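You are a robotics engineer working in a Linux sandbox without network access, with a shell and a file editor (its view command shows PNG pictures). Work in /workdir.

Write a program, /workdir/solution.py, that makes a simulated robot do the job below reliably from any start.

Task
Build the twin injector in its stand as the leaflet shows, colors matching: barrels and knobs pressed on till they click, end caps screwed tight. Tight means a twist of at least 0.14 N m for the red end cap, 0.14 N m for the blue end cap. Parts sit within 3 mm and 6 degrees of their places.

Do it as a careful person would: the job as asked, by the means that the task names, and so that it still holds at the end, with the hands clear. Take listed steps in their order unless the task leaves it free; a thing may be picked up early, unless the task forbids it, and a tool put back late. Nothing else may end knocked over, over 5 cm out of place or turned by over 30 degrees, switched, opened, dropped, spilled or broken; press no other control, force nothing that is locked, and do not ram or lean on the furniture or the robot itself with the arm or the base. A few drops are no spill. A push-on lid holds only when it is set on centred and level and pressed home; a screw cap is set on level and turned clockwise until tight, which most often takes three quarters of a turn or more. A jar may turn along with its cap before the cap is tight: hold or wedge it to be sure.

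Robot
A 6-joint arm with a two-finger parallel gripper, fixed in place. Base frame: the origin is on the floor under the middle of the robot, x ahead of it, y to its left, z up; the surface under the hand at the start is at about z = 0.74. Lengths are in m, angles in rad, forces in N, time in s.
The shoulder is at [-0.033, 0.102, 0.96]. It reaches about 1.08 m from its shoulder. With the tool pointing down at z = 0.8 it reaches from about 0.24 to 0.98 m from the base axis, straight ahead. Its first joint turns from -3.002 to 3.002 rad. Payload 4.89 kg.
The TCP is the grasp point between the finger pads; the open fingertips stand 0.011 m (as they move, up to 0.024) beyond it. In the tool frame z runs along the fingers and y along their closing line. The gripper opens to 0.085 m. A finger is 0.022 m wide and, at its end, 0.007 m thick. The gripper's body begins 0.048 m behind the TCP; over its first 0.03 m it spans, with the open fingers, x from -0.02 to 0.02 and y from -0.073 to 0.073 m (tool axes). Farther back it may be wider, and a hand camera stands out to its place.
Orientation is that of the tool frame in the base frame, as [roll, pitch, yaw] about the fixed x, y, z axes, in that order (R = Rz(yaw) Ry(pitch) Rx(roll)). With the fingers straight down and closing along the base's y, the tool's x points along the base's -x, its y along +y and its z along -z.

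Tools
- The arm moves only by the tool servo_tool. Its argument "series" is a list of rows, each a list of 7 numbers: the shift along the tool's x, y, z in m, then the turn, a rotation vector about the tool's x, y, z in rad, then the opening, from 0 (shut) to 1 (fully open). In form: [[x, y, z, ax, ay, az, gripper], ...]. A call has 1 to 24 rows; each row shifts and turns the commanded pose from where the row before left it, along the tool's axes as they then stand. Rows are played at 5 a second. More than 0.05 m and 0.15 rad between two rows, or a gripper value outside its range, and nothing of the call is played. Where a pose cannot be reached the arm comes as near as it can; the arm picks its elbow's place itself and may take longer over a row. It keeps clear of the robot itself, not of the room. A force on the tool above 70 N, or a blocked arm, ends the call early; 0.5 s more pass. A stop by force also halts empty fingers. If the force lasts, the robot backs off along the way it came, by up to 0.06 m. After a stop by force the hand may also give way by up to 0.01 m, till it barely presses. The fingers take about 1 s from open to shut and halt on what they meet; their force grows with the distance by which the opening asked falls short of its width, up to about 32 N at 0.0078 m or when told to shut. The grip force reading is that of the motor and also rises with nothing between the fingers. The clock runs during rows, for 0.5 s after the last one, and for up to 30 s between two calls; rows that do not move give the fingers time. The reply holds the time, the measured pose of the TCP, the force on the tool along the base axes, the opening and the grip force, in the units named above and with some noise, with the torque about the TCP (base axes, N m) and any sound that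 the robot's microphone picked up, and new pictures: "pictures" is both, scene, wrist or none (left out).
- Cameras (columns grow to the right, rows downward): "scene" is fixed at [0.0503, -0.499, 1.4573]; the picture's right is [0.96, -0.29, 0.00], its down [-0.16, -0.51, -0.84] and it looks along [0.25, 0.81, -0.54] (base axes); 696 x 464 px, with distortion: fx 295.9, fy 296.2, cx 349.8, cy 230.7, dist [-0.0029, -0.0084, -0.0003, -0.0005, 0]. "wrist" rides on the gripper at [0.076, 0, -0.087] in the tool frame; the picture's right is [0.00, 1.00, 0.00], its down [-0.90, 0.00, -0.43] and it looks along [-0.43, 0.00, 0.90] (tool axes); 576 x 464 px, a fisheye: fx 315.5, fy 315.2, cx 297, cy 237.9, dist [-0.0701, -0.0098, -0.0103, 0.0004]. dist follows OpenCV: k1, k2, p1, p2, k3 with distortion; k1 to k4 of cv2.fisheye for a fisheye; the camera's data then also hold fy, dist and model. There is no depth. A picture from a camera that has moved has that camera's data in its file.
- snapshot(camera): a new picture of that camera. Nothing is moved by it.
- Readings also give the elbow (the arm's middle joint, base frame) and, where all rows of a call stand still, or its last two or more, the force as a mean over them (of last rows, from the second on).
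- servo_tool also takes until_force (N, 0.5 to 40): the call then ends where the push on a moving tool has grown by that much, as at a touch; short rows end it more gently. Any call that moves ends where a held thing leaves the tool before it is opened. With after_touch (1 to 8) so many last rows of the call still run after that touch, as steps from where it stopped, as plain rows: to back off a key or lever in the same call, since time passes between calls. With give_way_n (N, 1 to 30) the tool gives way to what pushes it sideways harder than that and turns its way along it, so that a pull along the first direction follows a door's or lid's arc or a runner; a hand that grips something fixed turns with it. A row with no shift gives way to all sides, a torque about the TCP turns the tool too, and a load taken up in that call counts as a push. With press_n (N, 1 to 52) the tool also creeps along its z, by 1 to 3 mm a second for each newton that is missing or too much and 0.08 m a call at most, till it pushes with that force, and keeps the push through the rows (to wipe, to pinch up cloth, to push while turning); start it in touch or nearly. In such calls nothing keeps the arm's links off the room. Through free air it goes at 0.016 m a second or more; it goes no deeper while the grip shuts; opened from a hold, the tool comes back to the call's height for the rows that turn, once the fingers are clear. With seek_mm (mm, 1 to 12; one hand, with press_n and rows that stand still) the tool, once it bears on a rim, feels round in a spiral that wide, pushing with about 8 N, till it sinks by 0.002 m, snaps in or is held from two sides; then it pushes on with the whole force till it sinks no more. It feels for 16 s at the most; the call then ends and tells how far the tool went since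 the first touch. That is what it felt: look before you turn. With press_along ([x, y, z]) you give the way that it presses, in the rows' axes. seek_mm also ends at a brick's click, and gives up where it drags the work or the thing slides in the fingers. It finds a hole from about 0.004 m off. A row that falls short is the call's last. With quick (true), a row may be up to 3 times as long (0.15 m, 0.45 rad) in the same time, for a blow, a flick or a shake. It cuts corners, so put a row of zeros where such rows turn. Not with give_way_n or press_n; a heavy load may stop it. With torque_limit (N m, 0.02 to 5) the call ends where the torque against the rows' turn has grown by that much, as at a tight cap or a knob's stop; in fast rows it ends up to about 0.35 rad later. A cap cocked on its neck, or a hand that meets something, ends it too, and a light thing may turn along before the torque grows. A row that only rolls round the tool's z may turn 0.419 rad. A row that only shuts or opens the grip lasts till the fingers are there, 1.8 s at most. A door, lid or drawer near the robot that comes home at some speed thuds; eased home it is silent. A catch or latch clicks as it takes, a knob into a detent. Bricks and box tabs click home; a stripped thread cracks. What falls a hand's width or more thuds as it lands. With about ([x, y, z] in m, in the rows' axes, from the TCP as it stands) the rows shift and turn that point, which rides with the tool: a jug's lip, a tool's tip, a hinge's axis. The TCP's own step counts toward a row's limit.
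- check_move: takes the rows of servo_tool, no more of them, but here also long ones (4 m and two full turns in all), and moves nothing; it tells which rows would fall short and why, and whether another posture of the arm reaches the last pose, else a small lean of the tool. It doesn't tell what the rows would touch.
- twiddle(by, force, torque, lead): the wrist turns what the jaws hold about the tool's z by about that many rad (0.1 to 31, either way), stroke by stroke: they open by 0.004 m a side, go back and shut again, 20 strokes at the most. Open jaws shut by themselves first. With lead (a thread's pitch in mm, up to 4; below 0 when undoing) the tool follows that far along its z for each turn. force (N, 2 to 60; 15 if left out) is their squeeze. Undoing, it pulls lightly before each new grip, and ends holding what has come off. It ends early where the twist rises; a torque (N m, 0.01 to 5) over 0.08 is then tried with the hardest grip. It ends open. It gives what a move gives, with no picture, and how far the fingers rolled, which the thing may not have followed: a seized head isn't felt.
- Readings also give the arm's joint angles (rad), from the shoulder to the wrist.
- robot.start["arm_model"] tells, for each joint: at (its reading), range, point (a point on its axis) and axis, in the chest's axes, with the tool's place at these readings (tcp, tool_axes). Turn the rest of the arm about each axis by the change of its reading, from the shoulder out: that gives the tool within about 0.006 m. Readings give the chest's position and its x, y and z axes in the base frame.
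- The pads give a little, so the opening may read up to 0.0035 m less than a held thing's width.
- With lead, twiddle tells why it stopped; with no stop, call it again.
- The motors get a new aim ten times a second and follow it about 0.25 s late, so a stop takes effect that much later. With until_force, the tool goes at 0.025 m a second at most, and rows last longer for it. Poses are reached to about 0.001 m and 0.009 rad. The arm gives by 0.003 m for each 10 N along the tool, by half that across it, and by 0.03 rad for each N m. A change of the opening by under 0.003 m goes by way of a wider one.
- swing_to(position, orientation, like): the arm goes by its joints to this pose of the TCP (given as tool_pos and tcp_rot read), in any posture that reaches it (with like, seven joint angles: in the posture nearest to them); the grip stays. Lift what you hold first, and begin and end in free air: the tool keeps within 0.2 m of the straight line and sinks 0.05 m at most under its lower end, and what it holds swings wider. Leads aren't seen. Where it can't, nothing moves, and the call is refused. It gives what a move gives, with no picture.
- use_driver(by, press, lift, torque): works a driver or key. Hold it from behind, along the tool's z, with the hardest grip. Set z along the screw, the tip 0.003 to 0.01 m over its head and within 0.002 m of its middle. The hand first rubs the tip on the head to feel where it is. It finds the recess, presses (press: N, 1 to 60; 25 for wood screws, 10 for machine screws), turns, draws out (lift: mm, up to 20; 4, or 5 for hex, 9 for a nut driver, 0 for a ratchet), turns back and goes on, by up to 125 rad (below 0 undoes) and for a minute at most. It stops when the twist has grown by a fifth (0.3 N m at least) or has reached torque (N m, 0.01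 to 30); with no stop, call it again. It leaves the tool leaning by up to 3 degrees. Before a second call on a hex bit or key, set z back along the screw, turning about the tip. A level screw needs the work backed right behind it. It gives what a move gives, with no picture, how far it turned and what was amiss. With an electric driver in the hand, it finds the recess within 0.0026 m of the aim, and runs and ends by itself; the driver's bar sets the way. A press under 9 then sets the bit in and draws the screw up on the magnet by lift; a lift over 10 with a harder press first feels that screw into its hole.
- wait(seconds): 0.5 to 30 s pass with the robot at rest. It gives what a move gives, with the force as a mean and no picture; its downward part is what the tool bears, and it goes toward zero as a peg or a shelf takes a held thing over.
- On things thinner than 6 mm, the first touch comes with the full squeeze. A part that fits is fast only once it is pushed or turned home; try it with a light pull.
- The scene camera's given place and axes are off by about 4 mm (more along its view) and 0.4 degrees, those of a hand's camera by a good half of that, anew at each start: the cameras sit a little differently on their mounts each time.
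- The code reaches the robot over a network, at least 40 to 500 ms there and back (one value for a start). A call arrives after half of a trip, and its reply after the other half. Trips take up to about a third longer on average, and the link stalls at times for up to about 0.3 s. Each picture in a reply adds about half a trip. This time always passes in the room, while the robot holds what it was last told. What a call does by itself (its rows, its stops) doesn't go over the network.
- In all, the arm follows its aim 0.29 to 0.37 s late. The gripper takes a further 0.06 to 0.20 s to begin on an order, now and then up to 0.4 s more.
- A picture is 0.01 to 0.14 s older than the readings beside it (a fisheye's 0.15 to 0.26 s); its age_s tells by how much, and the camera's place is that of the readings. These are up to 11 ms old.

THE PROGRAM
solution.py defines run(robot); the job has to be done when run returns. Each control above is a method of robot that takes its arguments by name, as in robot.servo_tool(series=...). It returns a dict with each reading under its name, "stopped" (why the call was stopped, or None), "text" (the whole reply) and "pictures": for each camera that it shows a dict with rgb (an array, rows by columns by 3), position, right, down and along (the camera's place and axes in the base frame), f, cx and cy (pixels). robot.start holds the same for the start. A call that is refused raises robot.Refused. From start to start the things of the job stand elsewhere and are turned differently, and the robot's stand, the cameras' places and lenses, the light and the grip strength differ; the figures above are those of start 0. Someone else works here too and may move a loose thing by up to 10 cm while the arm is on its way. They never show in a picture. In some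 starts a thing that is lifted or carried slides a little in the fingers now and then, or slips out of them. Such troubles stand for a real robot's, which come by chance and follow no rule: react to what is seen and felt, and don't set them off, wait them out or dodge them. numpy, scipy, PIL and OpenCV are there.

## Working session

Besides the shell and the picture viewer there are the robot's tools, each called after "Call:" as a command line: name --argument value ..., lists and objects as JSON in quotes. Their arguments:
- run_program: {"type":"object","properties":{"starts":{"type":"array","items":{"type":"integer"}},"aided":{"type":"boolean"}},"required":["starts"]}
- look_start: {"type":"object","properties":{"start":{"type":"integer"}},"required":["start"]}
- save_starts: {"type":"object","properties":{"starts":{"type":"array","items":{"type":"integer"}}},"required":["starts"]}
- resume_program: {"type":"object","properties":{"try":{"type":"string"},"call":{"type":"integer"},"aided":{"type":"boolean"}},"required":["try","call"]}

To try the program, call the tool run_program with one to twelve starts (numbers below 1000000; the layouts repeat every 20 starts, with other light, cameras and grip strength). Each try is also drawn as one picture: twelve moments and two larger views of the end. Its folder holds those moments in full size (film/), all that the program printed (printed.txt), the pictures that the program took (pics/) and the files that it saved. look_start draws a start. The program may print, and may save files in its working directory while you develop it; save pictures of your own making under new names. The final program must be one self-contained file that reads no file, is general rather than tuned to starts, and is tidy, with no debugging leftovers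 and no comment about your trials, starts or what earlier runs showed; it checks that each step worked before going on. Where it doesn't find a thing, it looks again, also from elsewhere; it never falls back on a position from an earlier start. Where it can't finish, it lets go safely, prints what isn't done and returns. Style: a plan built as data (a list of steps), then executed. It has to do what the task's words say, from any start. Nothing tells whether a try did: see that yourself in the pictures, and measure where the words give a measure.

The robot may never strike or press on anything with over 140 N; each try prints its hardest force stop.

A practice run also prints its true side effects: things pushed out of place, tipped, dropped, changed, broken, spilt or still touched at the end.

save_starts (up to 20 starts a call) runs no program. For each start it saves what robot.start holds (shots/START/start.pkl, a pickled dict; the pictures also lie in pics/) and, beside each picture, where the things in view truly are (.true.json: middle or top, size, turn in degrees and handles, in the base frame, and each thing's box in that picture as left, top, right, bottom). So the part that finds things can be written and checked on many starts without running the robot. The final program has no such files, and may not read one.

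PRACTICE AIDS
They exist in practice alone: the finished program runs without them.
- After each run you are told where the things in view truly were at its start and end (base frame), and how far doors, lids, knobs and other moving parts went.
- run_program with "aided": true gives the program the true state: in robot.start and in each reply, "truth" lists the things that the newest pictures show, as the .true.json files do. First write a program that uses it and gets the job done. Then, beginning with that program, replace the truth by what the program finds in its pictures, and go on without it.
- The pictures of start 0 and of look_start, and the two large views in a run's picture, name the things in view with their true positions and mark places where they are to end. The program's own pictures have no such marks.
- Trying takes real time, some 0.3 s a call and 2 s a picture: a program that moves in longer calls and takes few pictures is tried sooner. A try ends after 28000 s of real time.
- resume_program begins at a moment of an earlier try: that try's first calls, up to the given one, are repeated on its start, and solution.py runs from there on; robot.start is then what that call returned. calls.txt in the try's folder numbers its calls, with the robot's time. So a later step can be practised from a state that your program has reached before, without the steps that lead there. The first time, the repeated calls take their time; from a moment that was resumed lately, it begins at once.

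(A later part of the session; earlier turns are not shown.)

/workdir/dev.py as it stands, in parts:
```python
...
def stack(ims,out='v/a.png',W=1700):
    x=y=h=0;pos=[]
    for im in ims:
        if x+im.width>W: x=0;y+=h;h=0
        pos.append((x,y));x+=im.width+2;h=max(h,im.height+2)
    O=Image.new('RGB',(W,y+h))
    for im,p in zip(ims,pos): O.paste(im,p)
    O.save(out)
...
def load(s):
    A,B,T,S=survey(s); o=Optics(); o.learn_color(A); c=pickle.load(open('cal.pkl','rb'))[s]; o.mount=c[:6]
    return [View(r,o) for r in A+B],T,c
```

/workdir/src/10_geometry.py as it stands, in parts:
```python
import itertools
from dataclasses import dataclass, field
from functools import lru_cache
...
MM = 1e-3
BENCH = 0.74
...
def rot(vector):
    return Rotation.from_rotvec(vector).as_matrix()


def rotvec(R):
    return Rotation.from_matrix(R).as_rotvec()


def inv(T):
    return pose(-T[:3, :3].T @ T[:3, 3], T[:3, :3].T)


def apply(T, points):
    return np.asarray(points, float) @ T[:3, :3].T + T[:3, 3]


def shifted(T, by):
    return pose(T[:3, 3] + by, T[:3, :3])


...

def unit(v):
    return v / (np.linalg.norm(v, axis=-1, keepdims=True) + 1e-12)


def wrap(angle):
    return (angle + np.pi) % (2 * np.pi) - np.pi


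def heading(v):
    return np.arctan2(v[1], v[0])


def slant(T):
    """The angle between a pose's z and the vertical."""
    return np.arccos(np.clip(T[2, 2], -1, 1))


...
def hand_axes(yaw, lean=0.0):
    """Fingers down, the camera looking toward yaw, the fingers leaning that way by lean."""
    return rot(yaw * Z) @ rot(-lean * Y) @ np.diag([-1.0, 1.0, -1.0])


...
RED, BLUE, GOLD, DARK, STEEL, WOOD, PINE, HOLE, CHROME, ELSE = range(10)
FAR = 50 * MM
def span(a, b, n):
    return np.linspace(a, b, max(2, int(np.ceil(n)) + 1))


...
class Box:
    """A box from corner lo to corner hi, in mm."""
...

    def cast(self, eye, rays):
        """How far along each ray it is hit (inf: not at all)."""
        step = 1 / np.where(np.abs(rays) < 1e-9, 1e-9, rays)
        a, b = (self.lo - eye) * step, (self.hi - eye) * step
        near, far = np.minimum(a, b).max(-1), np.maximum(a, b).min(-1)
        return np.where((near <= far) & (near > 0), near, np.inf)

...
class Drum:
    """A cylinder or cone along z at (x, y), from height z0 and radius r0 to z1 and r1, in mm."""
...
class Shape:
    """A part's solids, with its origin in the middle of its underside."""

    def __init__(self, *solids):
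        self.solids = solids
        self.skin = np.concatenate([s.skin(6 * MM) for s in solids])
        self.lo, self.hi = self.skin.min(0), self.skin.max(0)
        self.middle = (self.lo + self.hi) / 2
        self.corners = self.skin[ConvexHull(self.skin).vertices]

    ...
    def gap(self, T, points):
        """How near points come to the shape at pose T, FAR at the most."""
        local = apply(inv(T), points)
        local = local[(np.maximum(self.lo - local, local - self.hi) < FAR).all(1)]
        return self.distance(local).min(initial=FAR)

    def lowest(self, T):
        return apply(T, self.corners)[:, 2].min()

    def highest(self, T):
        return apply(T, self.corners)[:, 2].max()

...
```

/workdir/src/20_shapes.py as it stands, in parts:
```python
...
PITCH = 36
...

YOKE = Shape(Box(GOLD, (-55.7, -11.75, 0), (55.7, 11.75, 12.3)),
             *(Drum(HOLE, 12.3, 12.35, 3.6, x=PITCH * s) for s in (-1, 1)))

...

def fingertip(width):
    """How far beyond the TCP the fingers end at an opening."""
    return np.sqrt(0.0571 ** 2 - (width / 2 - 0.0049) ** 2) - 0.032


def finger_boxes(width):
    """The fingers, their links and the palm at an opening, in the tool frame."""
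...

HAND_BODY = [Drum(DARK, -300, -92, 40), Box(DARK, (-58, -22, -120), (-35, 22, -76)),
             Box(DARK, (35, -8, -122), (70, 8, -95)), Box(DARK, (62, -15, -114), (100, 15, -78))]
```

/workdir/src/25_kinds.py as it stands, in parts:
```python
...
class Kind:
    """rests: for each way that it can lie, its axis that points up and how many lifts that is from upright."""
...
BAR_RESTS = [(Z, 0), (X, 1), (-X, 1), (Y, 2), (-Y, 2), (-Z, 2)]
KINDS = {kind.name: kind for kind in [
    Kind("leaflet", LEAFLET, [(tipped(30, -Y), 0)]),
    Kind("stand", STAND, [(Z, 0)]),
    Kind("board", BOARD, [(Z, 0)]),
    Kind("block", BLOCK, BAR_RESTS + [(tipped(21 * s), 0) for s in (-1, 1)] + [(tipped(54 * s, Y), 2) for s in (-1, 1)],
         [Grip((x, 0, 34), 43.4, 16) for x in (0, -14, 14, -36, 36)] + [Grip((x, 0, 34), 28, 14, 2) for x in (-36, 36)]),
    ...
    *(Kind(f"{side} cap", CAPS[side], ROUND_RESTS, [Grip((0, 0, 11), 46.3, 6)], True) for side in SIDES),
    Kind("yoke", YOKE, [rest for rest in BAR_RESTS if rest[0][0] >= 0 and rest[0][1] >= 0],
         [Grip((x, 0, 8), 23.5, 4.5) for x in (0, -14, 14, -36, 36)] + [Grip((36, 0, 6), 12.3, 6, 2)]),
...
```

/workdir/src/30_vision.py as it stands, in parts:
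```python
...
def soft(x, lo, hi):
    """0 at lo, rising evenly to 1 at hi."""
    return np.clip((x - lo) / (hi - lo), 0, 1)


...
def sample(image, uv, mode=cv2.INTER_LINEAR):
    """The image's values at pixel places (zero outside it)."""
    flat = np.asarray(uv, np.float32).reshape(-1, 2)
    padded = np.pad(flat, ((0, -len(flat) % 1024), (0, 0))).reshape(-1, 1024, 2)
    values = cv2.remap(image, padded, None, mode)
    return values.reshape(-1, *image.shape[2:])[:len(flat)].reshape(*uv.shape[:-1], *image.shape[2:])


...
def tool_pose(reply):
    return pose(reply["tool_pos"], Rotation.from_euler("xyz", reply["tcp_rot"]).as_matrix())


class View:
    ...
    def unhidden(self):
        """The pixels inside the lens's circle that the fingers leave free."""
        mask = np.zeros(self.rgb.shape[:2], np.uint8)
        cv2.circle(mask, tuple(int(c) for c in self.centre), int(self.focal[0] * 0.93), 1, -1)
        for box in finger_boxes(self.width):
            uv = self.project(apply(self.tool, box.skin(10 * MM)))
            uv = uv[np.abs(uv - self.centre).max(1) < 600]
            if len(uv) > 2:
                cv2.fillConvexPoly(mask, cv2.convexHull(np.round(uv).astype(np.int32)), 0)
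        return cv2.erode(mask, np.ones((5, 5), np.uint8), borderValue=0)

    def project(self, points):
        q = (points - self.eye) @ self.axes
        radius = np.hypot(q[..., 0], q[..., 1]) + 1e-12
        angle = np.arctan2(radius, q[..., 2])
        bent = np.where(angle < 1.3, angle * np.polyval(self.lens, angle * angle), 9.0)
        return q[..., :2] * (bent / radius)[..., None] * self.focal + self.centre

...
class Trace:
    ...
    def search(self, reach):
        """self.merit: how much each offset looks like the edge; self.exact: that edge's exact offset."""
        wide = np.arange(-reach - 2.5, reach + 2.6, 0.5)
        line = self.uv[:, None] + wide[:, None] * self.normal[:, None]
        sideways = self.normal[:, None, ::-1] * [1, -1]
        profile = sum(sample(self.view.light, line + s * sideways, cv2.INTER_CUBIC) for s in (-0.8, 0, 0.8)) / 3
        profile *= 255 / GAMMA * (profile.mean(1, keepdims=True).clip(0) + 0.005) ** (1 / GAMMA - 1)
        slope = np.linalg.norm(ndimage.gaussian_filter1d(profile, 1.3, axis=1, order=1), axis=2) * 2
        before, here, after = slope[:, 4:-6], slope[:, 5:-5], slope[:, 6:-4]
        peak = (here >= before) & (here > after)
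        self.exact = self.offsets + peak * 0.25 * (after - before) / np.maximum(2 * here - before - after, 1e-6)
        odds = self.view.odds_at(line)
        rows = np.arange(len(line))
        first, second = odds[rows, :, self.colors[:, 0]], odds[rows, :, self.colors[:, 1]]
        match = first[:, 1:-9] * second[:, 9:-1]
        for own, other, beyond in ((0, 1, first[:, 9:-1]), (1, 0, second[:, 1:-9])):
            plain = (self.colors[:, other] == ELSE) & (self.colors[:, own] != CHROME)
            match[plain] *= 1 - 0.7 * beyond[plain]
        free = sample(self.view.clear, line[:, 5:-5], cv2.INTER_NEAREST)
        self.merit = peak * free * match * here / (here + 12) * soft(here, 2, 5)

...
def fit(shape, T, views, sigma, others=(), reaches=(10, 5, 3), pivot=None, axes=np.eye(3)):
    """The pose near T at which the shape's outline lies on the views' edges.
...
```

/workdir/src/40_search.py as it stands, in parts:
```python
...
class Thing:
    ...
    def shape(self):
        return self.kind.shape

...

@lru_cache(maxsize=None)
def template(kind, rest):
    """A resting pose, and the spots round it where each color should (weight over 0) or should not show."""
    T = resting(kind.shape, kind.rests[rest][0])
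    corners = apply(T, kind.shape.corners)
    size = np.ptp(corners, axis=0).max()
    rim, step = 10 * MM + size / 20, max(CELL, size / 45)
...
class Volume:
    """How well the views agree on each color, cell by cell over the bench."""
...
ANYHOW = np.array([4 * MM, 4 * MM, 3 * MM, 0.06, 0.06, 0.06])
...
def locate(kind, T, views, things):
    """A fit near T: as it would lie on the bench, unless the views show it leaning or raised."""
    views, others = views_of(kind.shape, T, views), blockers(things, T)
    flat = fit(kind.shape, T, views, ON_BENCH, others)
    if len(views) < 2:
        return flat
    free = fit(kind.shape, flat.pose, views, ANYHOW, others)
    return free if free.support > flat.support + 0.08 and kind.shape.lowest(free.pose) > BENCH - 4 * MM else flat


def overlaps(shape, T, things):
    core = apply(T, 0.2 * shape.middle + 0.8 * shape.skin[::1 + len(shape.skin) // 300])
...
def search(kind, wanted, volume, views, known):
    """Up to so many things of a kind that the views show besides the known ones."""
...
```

```bash
cd /workdir && python3 - <<'E'
g=open('src/10_geometry.py').read()
g=g.replace("import itertools\n","import copy\nimport itertools\n",1)
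g=g.replace('''    def cast(self, eye, rays):
        """How far along each ray it is hit (inf: not at all)."""''','''    def moved(self, by):
        return Box(self.color, (self.lo + by) / MM, (self.hi + by) / MM)

    def cast(self, eye, rays):
        """How far along each ray it is hit (inf: not at all)."""''')
g=g.replace('''    def cast(self, eye, rays):
        o = np.broadcast_to''','''    def moved(self, by):
        return Drum(self.color, *(self.z + by[2]) / MM, *self.r / MM, *(self.centre + by)[:2] / MM)

    def cast(self, eye, rays):
        o = np.broadcast_to''')
g=g.replace('''def unit(v):''','''def between(a, b, step, turn=0.14):
    """Poses on the straight way from a to b, b the last of them."""
    shift, vector = b[:3, 3] - a[:3, 3], rotvec(a[:3, :3].T @ b[:3, :3])
    n = max(1, int(np.ceil(max(np.linalg.norm(shift) / step, np.linalg.norm(vector) / turn))))
    return [pose(a[:3, 3] + shift * i / n, a[:3, :3] @ rot(vector * i / n)) for i in range(1, n + 1)]


def unit(v):''')
g=g.replace('''    def lowest(self, T):''','''    def apart(self, a, b):
        """How far the shape's corners are at the most from pose a to pose b."""
        return np.linalg.norm(apply(a, self.corners) - apply(b, self.corners), axis=1).max()

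    def lowest(self, T):''')
open('src/10_geometry.py','w').write(g)

s=open('src/20_shapes.py').read()
s=s.replace('''YOKE = Shape(Box(GOLD, (-55.7, -11.75, 0), (55.7, 11.75, 12.3)),
             *(Drum(HOLE, 12.3, 12.35, 3.6, x=PITCH * s) for s in (-1, 1)))''','''YOKE = Shape(Box(GOLD, (-55.7, -11.75, 0), (55.7, 11.75, 12.3)),
             *(Drum(HOLE, -0.05, 12.35, 3.6, x=PITCH * s) for s in (-1, 1)))''')
a=s.index('HAND_BODY')
s=s[:a]+'''@lru_cache(maxsize=None)
def hand(width):
    """The fingers at an opening, and with some room to spare the gripper's body, its plug and the camera."""
    return Shape(*finger_boxes(width), Drum(DARK, -240, -88, 46), Box(DARK, (-63, -27, -125), (-35, 27, -71)),
                 Box(DARK, (35, -13, -127), (70, 13, -90)), Box(DARK, (57, -20, -119), (105, 20, -73)))
'''
s=s.replace('''

def fingertip''','''
WALL = Shape(Box(ELSE, (-700, 0, 0), (700, 1, 420)), step=20 * MM)


def fingertip''',1)
open('src/20_shapes.py','w').write(s)
g=open('src/10_geometry.py').read()
g=g.replace("def __init__(self, *solids):","def __init__(self, *solids, step=6 * MM):").replace("s.skin(6 * MM)","s.skin(step)")
open('src/10_geometry.py','w').write(g)

k=open('src/25_kinds.py').read()
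k=k.replace('''Kind("yoke", YOKE, [rest for rest in BAR_RESTS if rest[0][0] >= 0 and rest[0][1] >= 0],''','''Kind("yoke", YOKE, [(Z, 0), (X, 1), (Y, 2)],''')
open('src/25_kinds.py','w').write(k)

v=open('src/30_vision.py').read()
v=v.replace('''        for box in finger_boxes(self.width):
            uv = self.project(apply(self.tool, box.skin(10 * MM)))
            uv = uv[np.abs(uv - self.centre).max(1) < 600]
            if len(uv) > 2:
                cv2.fillConvexPoly(mask, cv2.convexHull(np.round(uv).astype(np.int32)), 0)
        return cv2.erode(mask, np.ones((5, 5), np.uint8), borderValue=0)
''','''        return self.masked(mask, finger_boxes(self.width), self.tool, 5)

    def masked(self, mask, solids, T, size):
        for solid in solids:
            uv = self.project(apply(T, solid.skin(10 * MM)))
            uv = uv[np.abs(uv - self.centre).max(1) < 600]
            if len(uv) > 2:
                cv2.fillConvexPoly(mask, cv2.convexHull(np.round(uv).astype(np.int32)), 0)
        return cv2.erode(mask, np.ones((size, size), np.uint8), borderValue=0)

    def past(self, load):
        """The same view without the pixels that a held part covers."""
        view = copy.copy(self)
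        if load:
            view.clear = self.masked(self.clear.copy(), load.shape.solids, self.tool @ load.pose, 9)
        return view
''')
v=v.replace('''        wide = np.arange(-reach - 2.5, reach + 2.6, 0.5)''','''        wide = np.arange(-reach - 5, reach + 5.1, 0.5)''')
v=v.replace('''        before, here, after = slope[:, 4:-6], slope[:, 5:-5], slope[:, 6:-4]
''','''
        def beside(values, pixels):
            return values[:, 10 + round(2 * pixels):][:, :len(self.offsets)]

        before, here, after = (beside(slope, pixels) for pixels in (-0.5, 0, 0.5))
''')
a=v.index("        rows = np.arange(len(line))"); b=v.index("        self.merit =")
v=v[:a]+'''        match = 1.0
        for side, way in enumerate((-1, 1)):
            own = odds[np.arange(len(line)), :, self.colors[:, side]]
            plain = (self.colors[:, 1 - side] == ELSE) & (self.colors[:, side] != CHROME)
            inside = np.maximum(beside(own, 2 * way), 0.8 * plain[:, None] * beside(own, 5 * way))
            match = match * inside * (1 - 0.7 * plain[:, None] * beside(own, -2 * way))
        free = beside(sample(self.view.clear, line, cv2.INTER_NEAREST), 0)
'''+v[b:]
open('src/30_vision.py','w').write(v)

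s=open('src/40_search.py').read()
s=s.replace('''    free = fit(kind.shape, flat.pose, views, ANYHOW, others)
    return free if free.support > flat.support + 0.08 and kind.shape.lowest(free.pose) > BENCH - 4 * MM else flat
''','''    free = fit(kind.shape, flat.pose, views, ANYHOW, others)
    height, skin = kind.shape.lowest(free.pose) - BENCH, apply(free.pose, kind.shape.skin)
    borne = height > -3 * MM and min([height] + [t.shape.gap(t.pose, skin) for t in things]) < 3 * MM
    return free if borne and free.support > flat.support + 0.08 else flat
''')
open('src/40_search.py','w').write(s)
E
cat > src/50_arm.py <<'E'


# ---------------------------------------------------------------- the arm

OPEN = 0.085
GIVE = 0.3 * MM


class Trouble(Exception):
    """Something went otherwise than planned."""


class Chain:
    """The arm's joints: which poses they reach, and where the links then are."""

    def __init__(self, start):
        model = start["arm_model"]
        chest = pose(start["chest position"], np.transpose(start["chest axes"]))
        moving = [i for i, (lo, hi) in enumerate(model["range"]) if hi > lo]
        self.zero, self.range = np.array(model["at"])[moving], np.array(model["range"])[moving]
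        self.points = apply(chest, model["point"])[moving]
        self.axes = unit(np.array(model["axis"])[moving]) @ chest[:3, :3].T
        self.tool = chest @ pose(model["tcp"], Rotation.from_matrix(np.transpose(model["tool_axes"])).as_matrix())
        self.range += [0.12, -0.12]
        self.range[2, 0] = 0.22

    def bearing(self, point):
        return heading(point - self.points[0])

    def radius(self, point):
        return np.linalg.norm((point - self.points[0])[..., :2], axis=-1)

    def forward(self, q):
        """The tool's pose and each joint's point and axis, for rows of joint angles."""
        T, points, axes = np.tile(np.eye(4), (len(q), 1, 1)), [], []
        for point, axis, angle in zip(self.points, self.axes, (q - self.zero).T):
            points.append(T[:, :3, :3] @ point + T[:, :3, 3])
            axes.append(T[:, :3, :3] @ axis)
            step = np.tile(np.eye(4), (len(q), 1, 1))
            step[:, :3, :3] = rot(np.outer(angle, axis))
            step[:, :3, 3] = point - step[:, :3, :3] @ point
            T = T @ step
        return T @ self.tool, np.stack(points, 1), np.stack(axes, 1)

    def solve(self, targets):
        """Joint angles for poses, in the posture that the arm starts in, and whether they reach them."""
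        targets = np.array(targets)
        q = np.tile(self.zero, (len(targets), 1))
        swing = self.bearing(targets[:, :3, 3].T - 0 * self.points[0][:, None] if False else None) if False else \
            np.arctan2(*(targets[:, :2, 3] - self.points[0, :2]).T[::-1]) - self.bearing(self.tool[:3, 3])
        q[:, 0] += swing
        q[:, 5] += swing - np.arctan2(targets[:, 1, 1], targets[:, 0, 1]) + heading(self.tool[:3, 1])
        for _ in range(30):
            T, points, axes = self.forward(q)
            error = np.hstack([targets[:, :3, 3] - T[:, :3, 3], rotvec(targets[:, :3, :3] @ T[:, :3, :3].swapaxes(1, 2))])
            if np.abs(error).max() < 1e-5:
                break
            J = np.concatenate([np.cross(axes, T[:, None, :3, 3] - points), axes], 2)
            step = np.linalg.solve(J @ J.swapaxes(1, 2) + 1e-5 * np.eye(6), J @ error[..., None])[..., 0]
            q += step / np.maximum(1, np.abs(step).max(1, keepdims=True) / 0.4)
            q[:, 2] = np.maximum(q[:, 2], 0.15)
        q[:, 5] = wrap(q[:, 5])
        return q, (np.abs(error).max(1) < 3e-4) & ((q > self.range[:, 0]) & (q < self.range[:, 1])).all(1)

    def links(self, q):
        """The centres and radii of balls that hold the arm's links."""
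        T, points, axes = (values[0] for values in self.forward(q[None]))
        wrist = points[4] + axes[4] * ((T[:3, 3] - points[4]) @ axes[4])
        elbow = points[2] + axes[1] * ((points[1] - points[2]) @ axes[1])
        rods = [(points[1], elbow, 0.065), (elbow, points[2], 0.07), (points[2], points[3], 0.05),
                (points[3], points[4], 0.058), (points[4], wrist, 0.058)]
        balls = np.array([[*centre, radius] for a, b, radius in rods
                          for centre in span(a, b, np.linalg.norm(b - a) / 0.025)])
        return balls[:, :3], balls[:, 3]


class Arm:
    """The robot's moves. self.aim is the pose that it is told to keep."""

    def __init__(self, robot):
        self.robot, self.reply = robot, robot.start
        self.aim, self.opening, self.sounds = self.pose, OPEN, []

    @property
    def pose(self):
        return tool_pose(self.reply)

    @property
    def force(self):
        return np.array(self.reply.get("mean force", self.reply["force"]))

    def play(self, rows, **options):
        """Plays rows; tells whether a touch or twist that was asked for ended them."""
        series = [[*map(float, row), float(self.opening / OPEN)] for row in rows]
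        self.reply = self.robot.servo_tool(series=series, **options)
        if "heard" in self.reply:
            self.sounds.append(str(self.reply["heard"]))
        stopped = self.reply["stopped"]
        short = [f"{key}: {value}" for key, value in self.reply.items() if key.startswith("out of reach")]
        if short or stopped and "asked" not in stopped:
            self.aim = self.pose
            raise Trouble(stopped or short[0])
        return bool(stopped)

    def follow(self, poses, still=0, pictures="none", **options):
        steps = [inv(a) @ b for a, b in zip([self.aim] + poses, poses)]
        rows = [np.r_[step[:3, 3], rotvec(step[:3, :3])] for step in steps] + [np.zeros(6)] * still
        for first in range(0, len(rows), 24):
            if self.play(rows[first:first + 24], pictures=pictures if first + 24 >= len(rows) else "none", **options):
                return True
        self.aim = poses[-1] if poses else self.aim
        if still >= 2 and np.linalg.norm(self.force) < 5 and not options:
            shift, turn = self.pose[:3, 3] - self.aim[:3, 3], rotvec(self.pose[:3, :3] @ self.aim[:3, :3].T)
            self.aim = pose(self.aim[:3, 3] + shift - shift.clip(-0.7 * MM, 0.7 * MM),
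                            rot(turn - turn.clip(-0.006, 0.006)) @ self.aim[:3, :3])
        return False

    def move(self, T, step=0.04, **options):
        return self.follow(between(self.aim, T, step), **options)

    def rise(self, by, **options):
        return self.move(shifted(self.aim, by * Z), **options)

    def lower(self, by, force):
        """Goes down gently; tells whether a touch ended it."""
        drop = self.aim[2, 3] - self.pose[2, 3]
        touched = self.rise(-by, step=4 * MM, until_force=force)
        if touched:
            self.aim = shifted(self.aim, (self.pose[2, 3] + drop - self.aim[2, 3]) * Z)
        return touched

    def centre(self, T, point=np.zeros(3)):
        """Goes to T, and nudges sideways till a point of the tool is where it should be."""
        self.move(T, still=2)
        for attempt in range(5):
            miss = (apply(T, point) - apply(self.pose, point)) * [1, 1, 0]
            if np.linalg.norm(miss) < (0.45 + 0.06 * attempt) * MM:
                break
            self.move(pose(self.aim[:3, 3] + 0.7 * miss, T[:3, :3]))

    def press(self, force, rows=8, roll=0.0, **options):
        """Pushes straight down, rolling about the tool's z by so much in each row."""
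        along = [float(c) for c in -self.aim[2, :3]]
        self.aim = self.aim @ pose(R=rot(rows * roll * Z))
        stopped = self.play([[0, 0, 0, 0, 0, roll]] * rows, press_n=float(force), press_along=along, **options)
        depth = self.pose[2, 3] - GIVE * max(0.0, self.reply["force"][2])
        self.aim = self.pose if stopped else shifted(self.aim, (depth - self.aim[2, 3]) * Z)
        return stopped

    def ease(self):
        """Backs off till the tool no longer pushes."""
        for _ in range(3):
            if self.force[2] > 1.5:
                self.rise(GIVE * self.force[2])

    def grip(self, opening, **options):
        self.opening = min(opening, OPEN)
        self.play([np.zeros(6)] * 2, **options)
E
python3 - <<'E'
s=open('/workdir/src/50_arm.py').read()
a=s.index("        swing = self.bearing(targets"); b=s.index("        q[:, 0] += swing")
s=s[:a]+"        swing = self.bearing(targets[:, :3, 3]) - self.bearing(self.tool[:3, 3])\n"+s[b:]
s=s.replace("np.arctan2(targets[:, 1, 1], targets[:, 0, 1])","heading(targets[:, :3, 1])")
open('/workdir/src/50_arm.py','w').write(s)
g=open('/workdir/src/10_geometry.py').read()
g=g.replace("return np.arctan2(v[1], v[0])","return np.arctan2(v[..., 1], v[..., 0])")
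open('/workdir/src/10_geometry.py','w').write(g)
E
cat > src/60_plan.py <<'E'


# ---------------------------------------------------------------- choosing holds and ways

MOST_LEAN = np.radians(53)
LEAST_GAP = 1.5 * MM


@dataclass(eq=False)
class Hold:
    """A way to hold a part: the tool's pose in the part's frame."""
    grip: Grip
    tool: np.ndarray
    cost: float


@dataclass
class Stance:
    """The hand at a part: the part's pose, the fingers' opening, and how far the hand rises to be clear of it."""
    part: np.ndarray
    opening: float
    rise: float
    cost: float


@dataclass
class Transfer:
    thing: Thing
    hold: Hold
    source: Stance
    target: Stance
    cost: float


@lru_cache(maxsize=None)
def holds(kind):
    found = []
    for rank, grip in enumerate(kind.grips):
        depths = sorted({grip.depth, min(grip.depth, 8), 4, 1})
        for yaw, pitch, depth in itertools.product((0,) if kind.round else (0, np.pi),
                                                   np.radians(np.arange(-180, 180, 7.5)), depths):
            R = rot((grip.across - 1) * np.pi / 2 * X) @ hand_axes(yaw, pitch)
            tool = pose(np.array(grip.point) * MM + R[:, 2] * (depth * MM - fingertip(grip.width * MM)), R)
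            cost = 0.2 * rank + 0.8 * (1 - depth / grip.depth) + 2.5 * min(abs(pitch), 0.4) + 0.1 * (pitch < 0)
            found.append(Hold(grip, tool, cost))
    return sorted(found, key=lambda hold: hold.cost)


def spun(T, count):
    """The same place, turned in even steps about the part's own axis."""
    return [T @ pose(R=rot(2 * np.pi * i / count * Z)) for i in range(count)]


def spins(thing):
    """The poses that a thing may be taken to have; a round one lying has its y level in the first."""
    if not thing.kind.round:
        return [thing.pose]
    level = heading(thing.pose[2, :2]) if slant(thing.pose) % np.pi > 0.1 else 0.0
    return spun(thing.pose @ pose(R=rot(level * Z)), 36)


class Space:
    """What the arm must keep clear of."""

    def __init__(self, chain, things):
        self.chain, self.clouds = chain, [thing.skin for thing in things]
        for thing in things:
            if thing.kind.name == "leaflet":
                behind = pose(thing.pose[:3, 3], rot(heading(thing.pose[:3, 0]) * Z)) @ pose(0.22 * Y)
                self.clouds.append(apply(behind, WALL.skin))
        self.trees = [cKDTree(cloud) for cloud in self.clouds]

    def gaps(self, T, q, opening, load=None):
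        """How near the arm, the hand and what it holds come to each thing."""
        centres, radii = self.chain.links(q)
        bodies = [(hand(opening), T)] + ([(load.shape, T @ load.pose)] if load else [])
        return np.array([FAR] + [min((tree.query(centres, distance_upper_bound=0.13)[0] - radii).min(),
                                     *(shape.gap(where, cloud) for shape, where in bodies))
                                 for cloud, tree in zip(self.clouds, self.trees)])

    def stance(self, shape, hold, parts, top=0.0, most_lean=MOST_LEAN):
        """The best of the part's poses to hold it at, if any will do. top: a height to rise clear of."""
        width = hold.grip.width * MM
        parts = np.array(parts)
        tools = parts @ hold.tool
        lean = np.arccos(np.clip(-tools[:, 2, 2], -1, 1))
        low = (tools[:, 2, :3] @ hand(width).corners.T).min(1) + tools[:, 2, 3]
        good = (lean < most_lean) & (np.abs(tools[:, 2, 1]) < 0.25) & (low > BENCH + LEAST_GAP)
        if not good.any() or hand(width + 8 * MM).gap(hold.tool, shape.skin) < 2 * MM:
            return None
        parts, tools, lean, low = parts[good], tools[good], lean[good], low[good]
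        rises = np.array([max(45 * MM, shape.highest(part) + 28 * MM - z, top + 22 * MM - min(z, shape.lowest(part)))
                          for part, z in zip(parts, low)])
        q, reached = self.chain.solve([*tools, *(shifted(T, rise * Z) for T, rise in zip(tools, rises))])
        q, reached = q.reshape(2, -1, 6), reached.reshape(2, -1).all(0)
        costs = 0.5 * lean + 2 * lean ** 4 + 0.06 * np.abs(q[0, :, 5]) + 1.5 * soft(q[:, :, 2].min(0), 0.45, 0.2)
        best = None
        for i in sorted(np.flatnonzero(reached), key=lambda i: costs[i]):
            for spare, extra in ((16 * MM, 0.0), (8 * MM, 0.3)):
                if best and costs[i] + extra >= best.cost:
                    break
                gaps = np.minimum(self.gaps(tools[i], q[0, i], width + spare),
                                  self.gaps(shifted(tools[i], rises[i] * Z), q[1, i], width + spare))
                cost = costs[i] + extra + (soft(gaps, 25 * MM, 0) ** 2 + 2 * soft(gaps, 6 * MM, 0)).sum()
                if gaps.min() > LEAST_GAP and not (best and best.cost <= cost):
                    best = Stance(parts[i], width + spare, rises[i], cost)
                if gaps.min() > 12 * MM:
                    break
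        return best

    def transfer(self, thing, targets, top=0.0, most_lean=MOST_LEAN):
        """The best way to take a thing and set it at one of the targets, if there is one."""
        best, least, sources = None, np.inf, spins(thing)
        for hold in holds(thing.kind):
            if best and hold.cost + least > best.cost:
                break
            if (np.array(targets)[:, 2, :3] @ hold.tool[:3, 2]).min() > -np.cos(most_lean):
                continue
            source = self.stance(thing.shape, hold, sources)
            target = source and self.stance(thing.shape, hold, targets, top, most_lean)
            if target:
                cost, least = hold.cost + source.cost + target.cost, min(least, 0.7 * (source.cost + target.cost))
                if not best or cost < best.cost:
                    best = Transfer(thing, hold, source, target, cost)
        return best

    def lifted(self, T, height, opening, load):
        """T raised till all of the hand and its load are that high, and drawn in till the arm reaches it."""
        low = min([hand(opening).lowest(T)] + ([load.shape.lowest(T @ load.pose)] if load else []))
        inward = -rot(self.chain.bearing(T[:3, 3]) * Z)[:, 0]
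        options = [shifted(T, max(0.0, height - low) * Z + d * inward) for d in np.arange(0, 0.4, 0.015)]
        reached = self.chain.solve(options)[1]
        return options[reached.argmax()]

    def route(self, start, goal, opening, load):
        """Three legs of poses: up, across by the joints, and down, no higher than they need to be."""
        best, best_margin = None, -np.inf
        near = np.linalg.norm(goal[:2, 3] - start[:2, 3]) < 0.08
        ends = [self.gaps(T, self.chain.solve([T])[0][0], opening, load) for T in (start, goal)]
        for height in [0.0] * int(near) + [0.185, 0.225, 0.265, 0.305, 0.345, 0.385]:
            a, b = (self.lifted(T, BENCH + height, opening, load) for T in (start, goal))
            q = self.chain.solve([a, b])[0]
            dense = self.chain.forward(np.linspace(*q, 41))[0]
            rate = max(np.linalg.norm(np.diff(dense[:, :3, 3], axis=0), axis=1).max() / 0.042,
                       np.linalg.norm(rotvec(dense[1:, :3, :3] @ dense[:-1, :3, :3].swapaxes(1, 2)), axis=1).max() / 0.135)
            across = list(self.chain.forward(span(*q, 40 * rate))[0][1:-1]) + [b]
            legs = [between(start, a, 0.04), across, between(b, goal, 0.04)]
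            margin = np.inf
            for leg, allowed in zip(legs, (ends[0], np.minimum(*ends) if height == 0 else FAR, ends[1])):
                for T, angles in zip(leg, self.chain.solve(leg)[0]):
                    margin = min(margin, (self.gaps(T, angles, opening, load) - np.minimum(0.7 * allowed, 30 * MM)).min())
            if margin > best_margin:
                best, best_margin = legs, margin
            if margin >= 0:
                break
        if best_margin < -15 * MM:
            raise Trouble("there is no clear way for the arm")
        return best
E
cat > t_plan.py <<'E'
from dev import *
import dev
dev.note=lambda *a:None
TN={'leaflet':'leaflet','stand':'injector stand','board':'barrel board','block':'blending block','red barrel':'red barrel','blue barrel':'blue barrel','red cap':'red end cap','blue cap':'blue end cap','yoke':'gold yoke','plunger':'plunger','knob':'push-on knob'}
for s in map(int,sys.argv[1:]):
    V,T,c=load(s); V=V[:10]
    vol=Volume(V,(0.55,0.05),0.85); known=[]; out=[]
    for k in KINDS.values():
        F=search(k,k.count,vol,V,known); known+=F
        tr=[x for x in T if x['name']==TN[k.name]]
        for f in F:
            x=min(tr,key=lambda x:np.linalg.norm(f.middle-x['centre'])); e=np.linalg.norm((f.middle-x['centre'])[:2])*1e3
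            if e>(25 if k.name=='leaflet' else 4) or k.name!='leaflet' and abs(np.degrees(slant(f.pose))-x['tilt'])>3: out.append(f'{k.name} {e:.0f} {np.degrees(slant(f.pose)):.0f}')
        if len(F)<k.count: out.append(k.name+' missing')
    pickle.dump(([(t.kind.name,t.pose) for t in known],vol.bare,vol.bench,vol.grid),open(f'/workdir/lay/{s}.pkl','wb'))
    print(s,out,flush=True)
E
mkdir -p lay; export OMP_NUM_THREADS=1 OPENBLAS_NUM_THREADS=1; python3 t_plan.py 0 1 2 3 4 5 6 7 8 9 > /tmp/a.txt & OMP_NUM_THREADS=1 OPENBLAS_NUM_THREADS=1 python3 t_plan.py 10 11 12 13 14 15 16 17 18 19 >/tmp/b.txt; wait; cat /tmp/a.txt /tmp/b.txt
```

```text
0 ['knob 1 177']
1 ['knob 1 180', 'knob 1 180']
2 ['knob 1 180', 'knob 2 180']
3 ['knob 1 180']
4 ['knob 2 179']
5 ['knob 0 180', 'knob 1 179']
6 ['knob 2 180']
7 ['knob 1 180', 'knob 1 178']
8 ['knob 0 180', 'knob 0 180']
9 ['knob 1 178', 'knob 1 178']
10 ['knob 1 180', 'knob 0 180']
11 ['knob 1 180']
12 ['knob 2 179', 'knob 2 179']
13 ['knob 1 179']
14 ['knob 0 180', 'knob 1 180']
15 []
16 ['knob 1 180', 'knob 1 178']
17 ['knob 1 177', 'knob 1 180']
18 ['leaflet 55 30', 'knob 1 180', 'knob 1 180']
19 ['knob 1 180']
```

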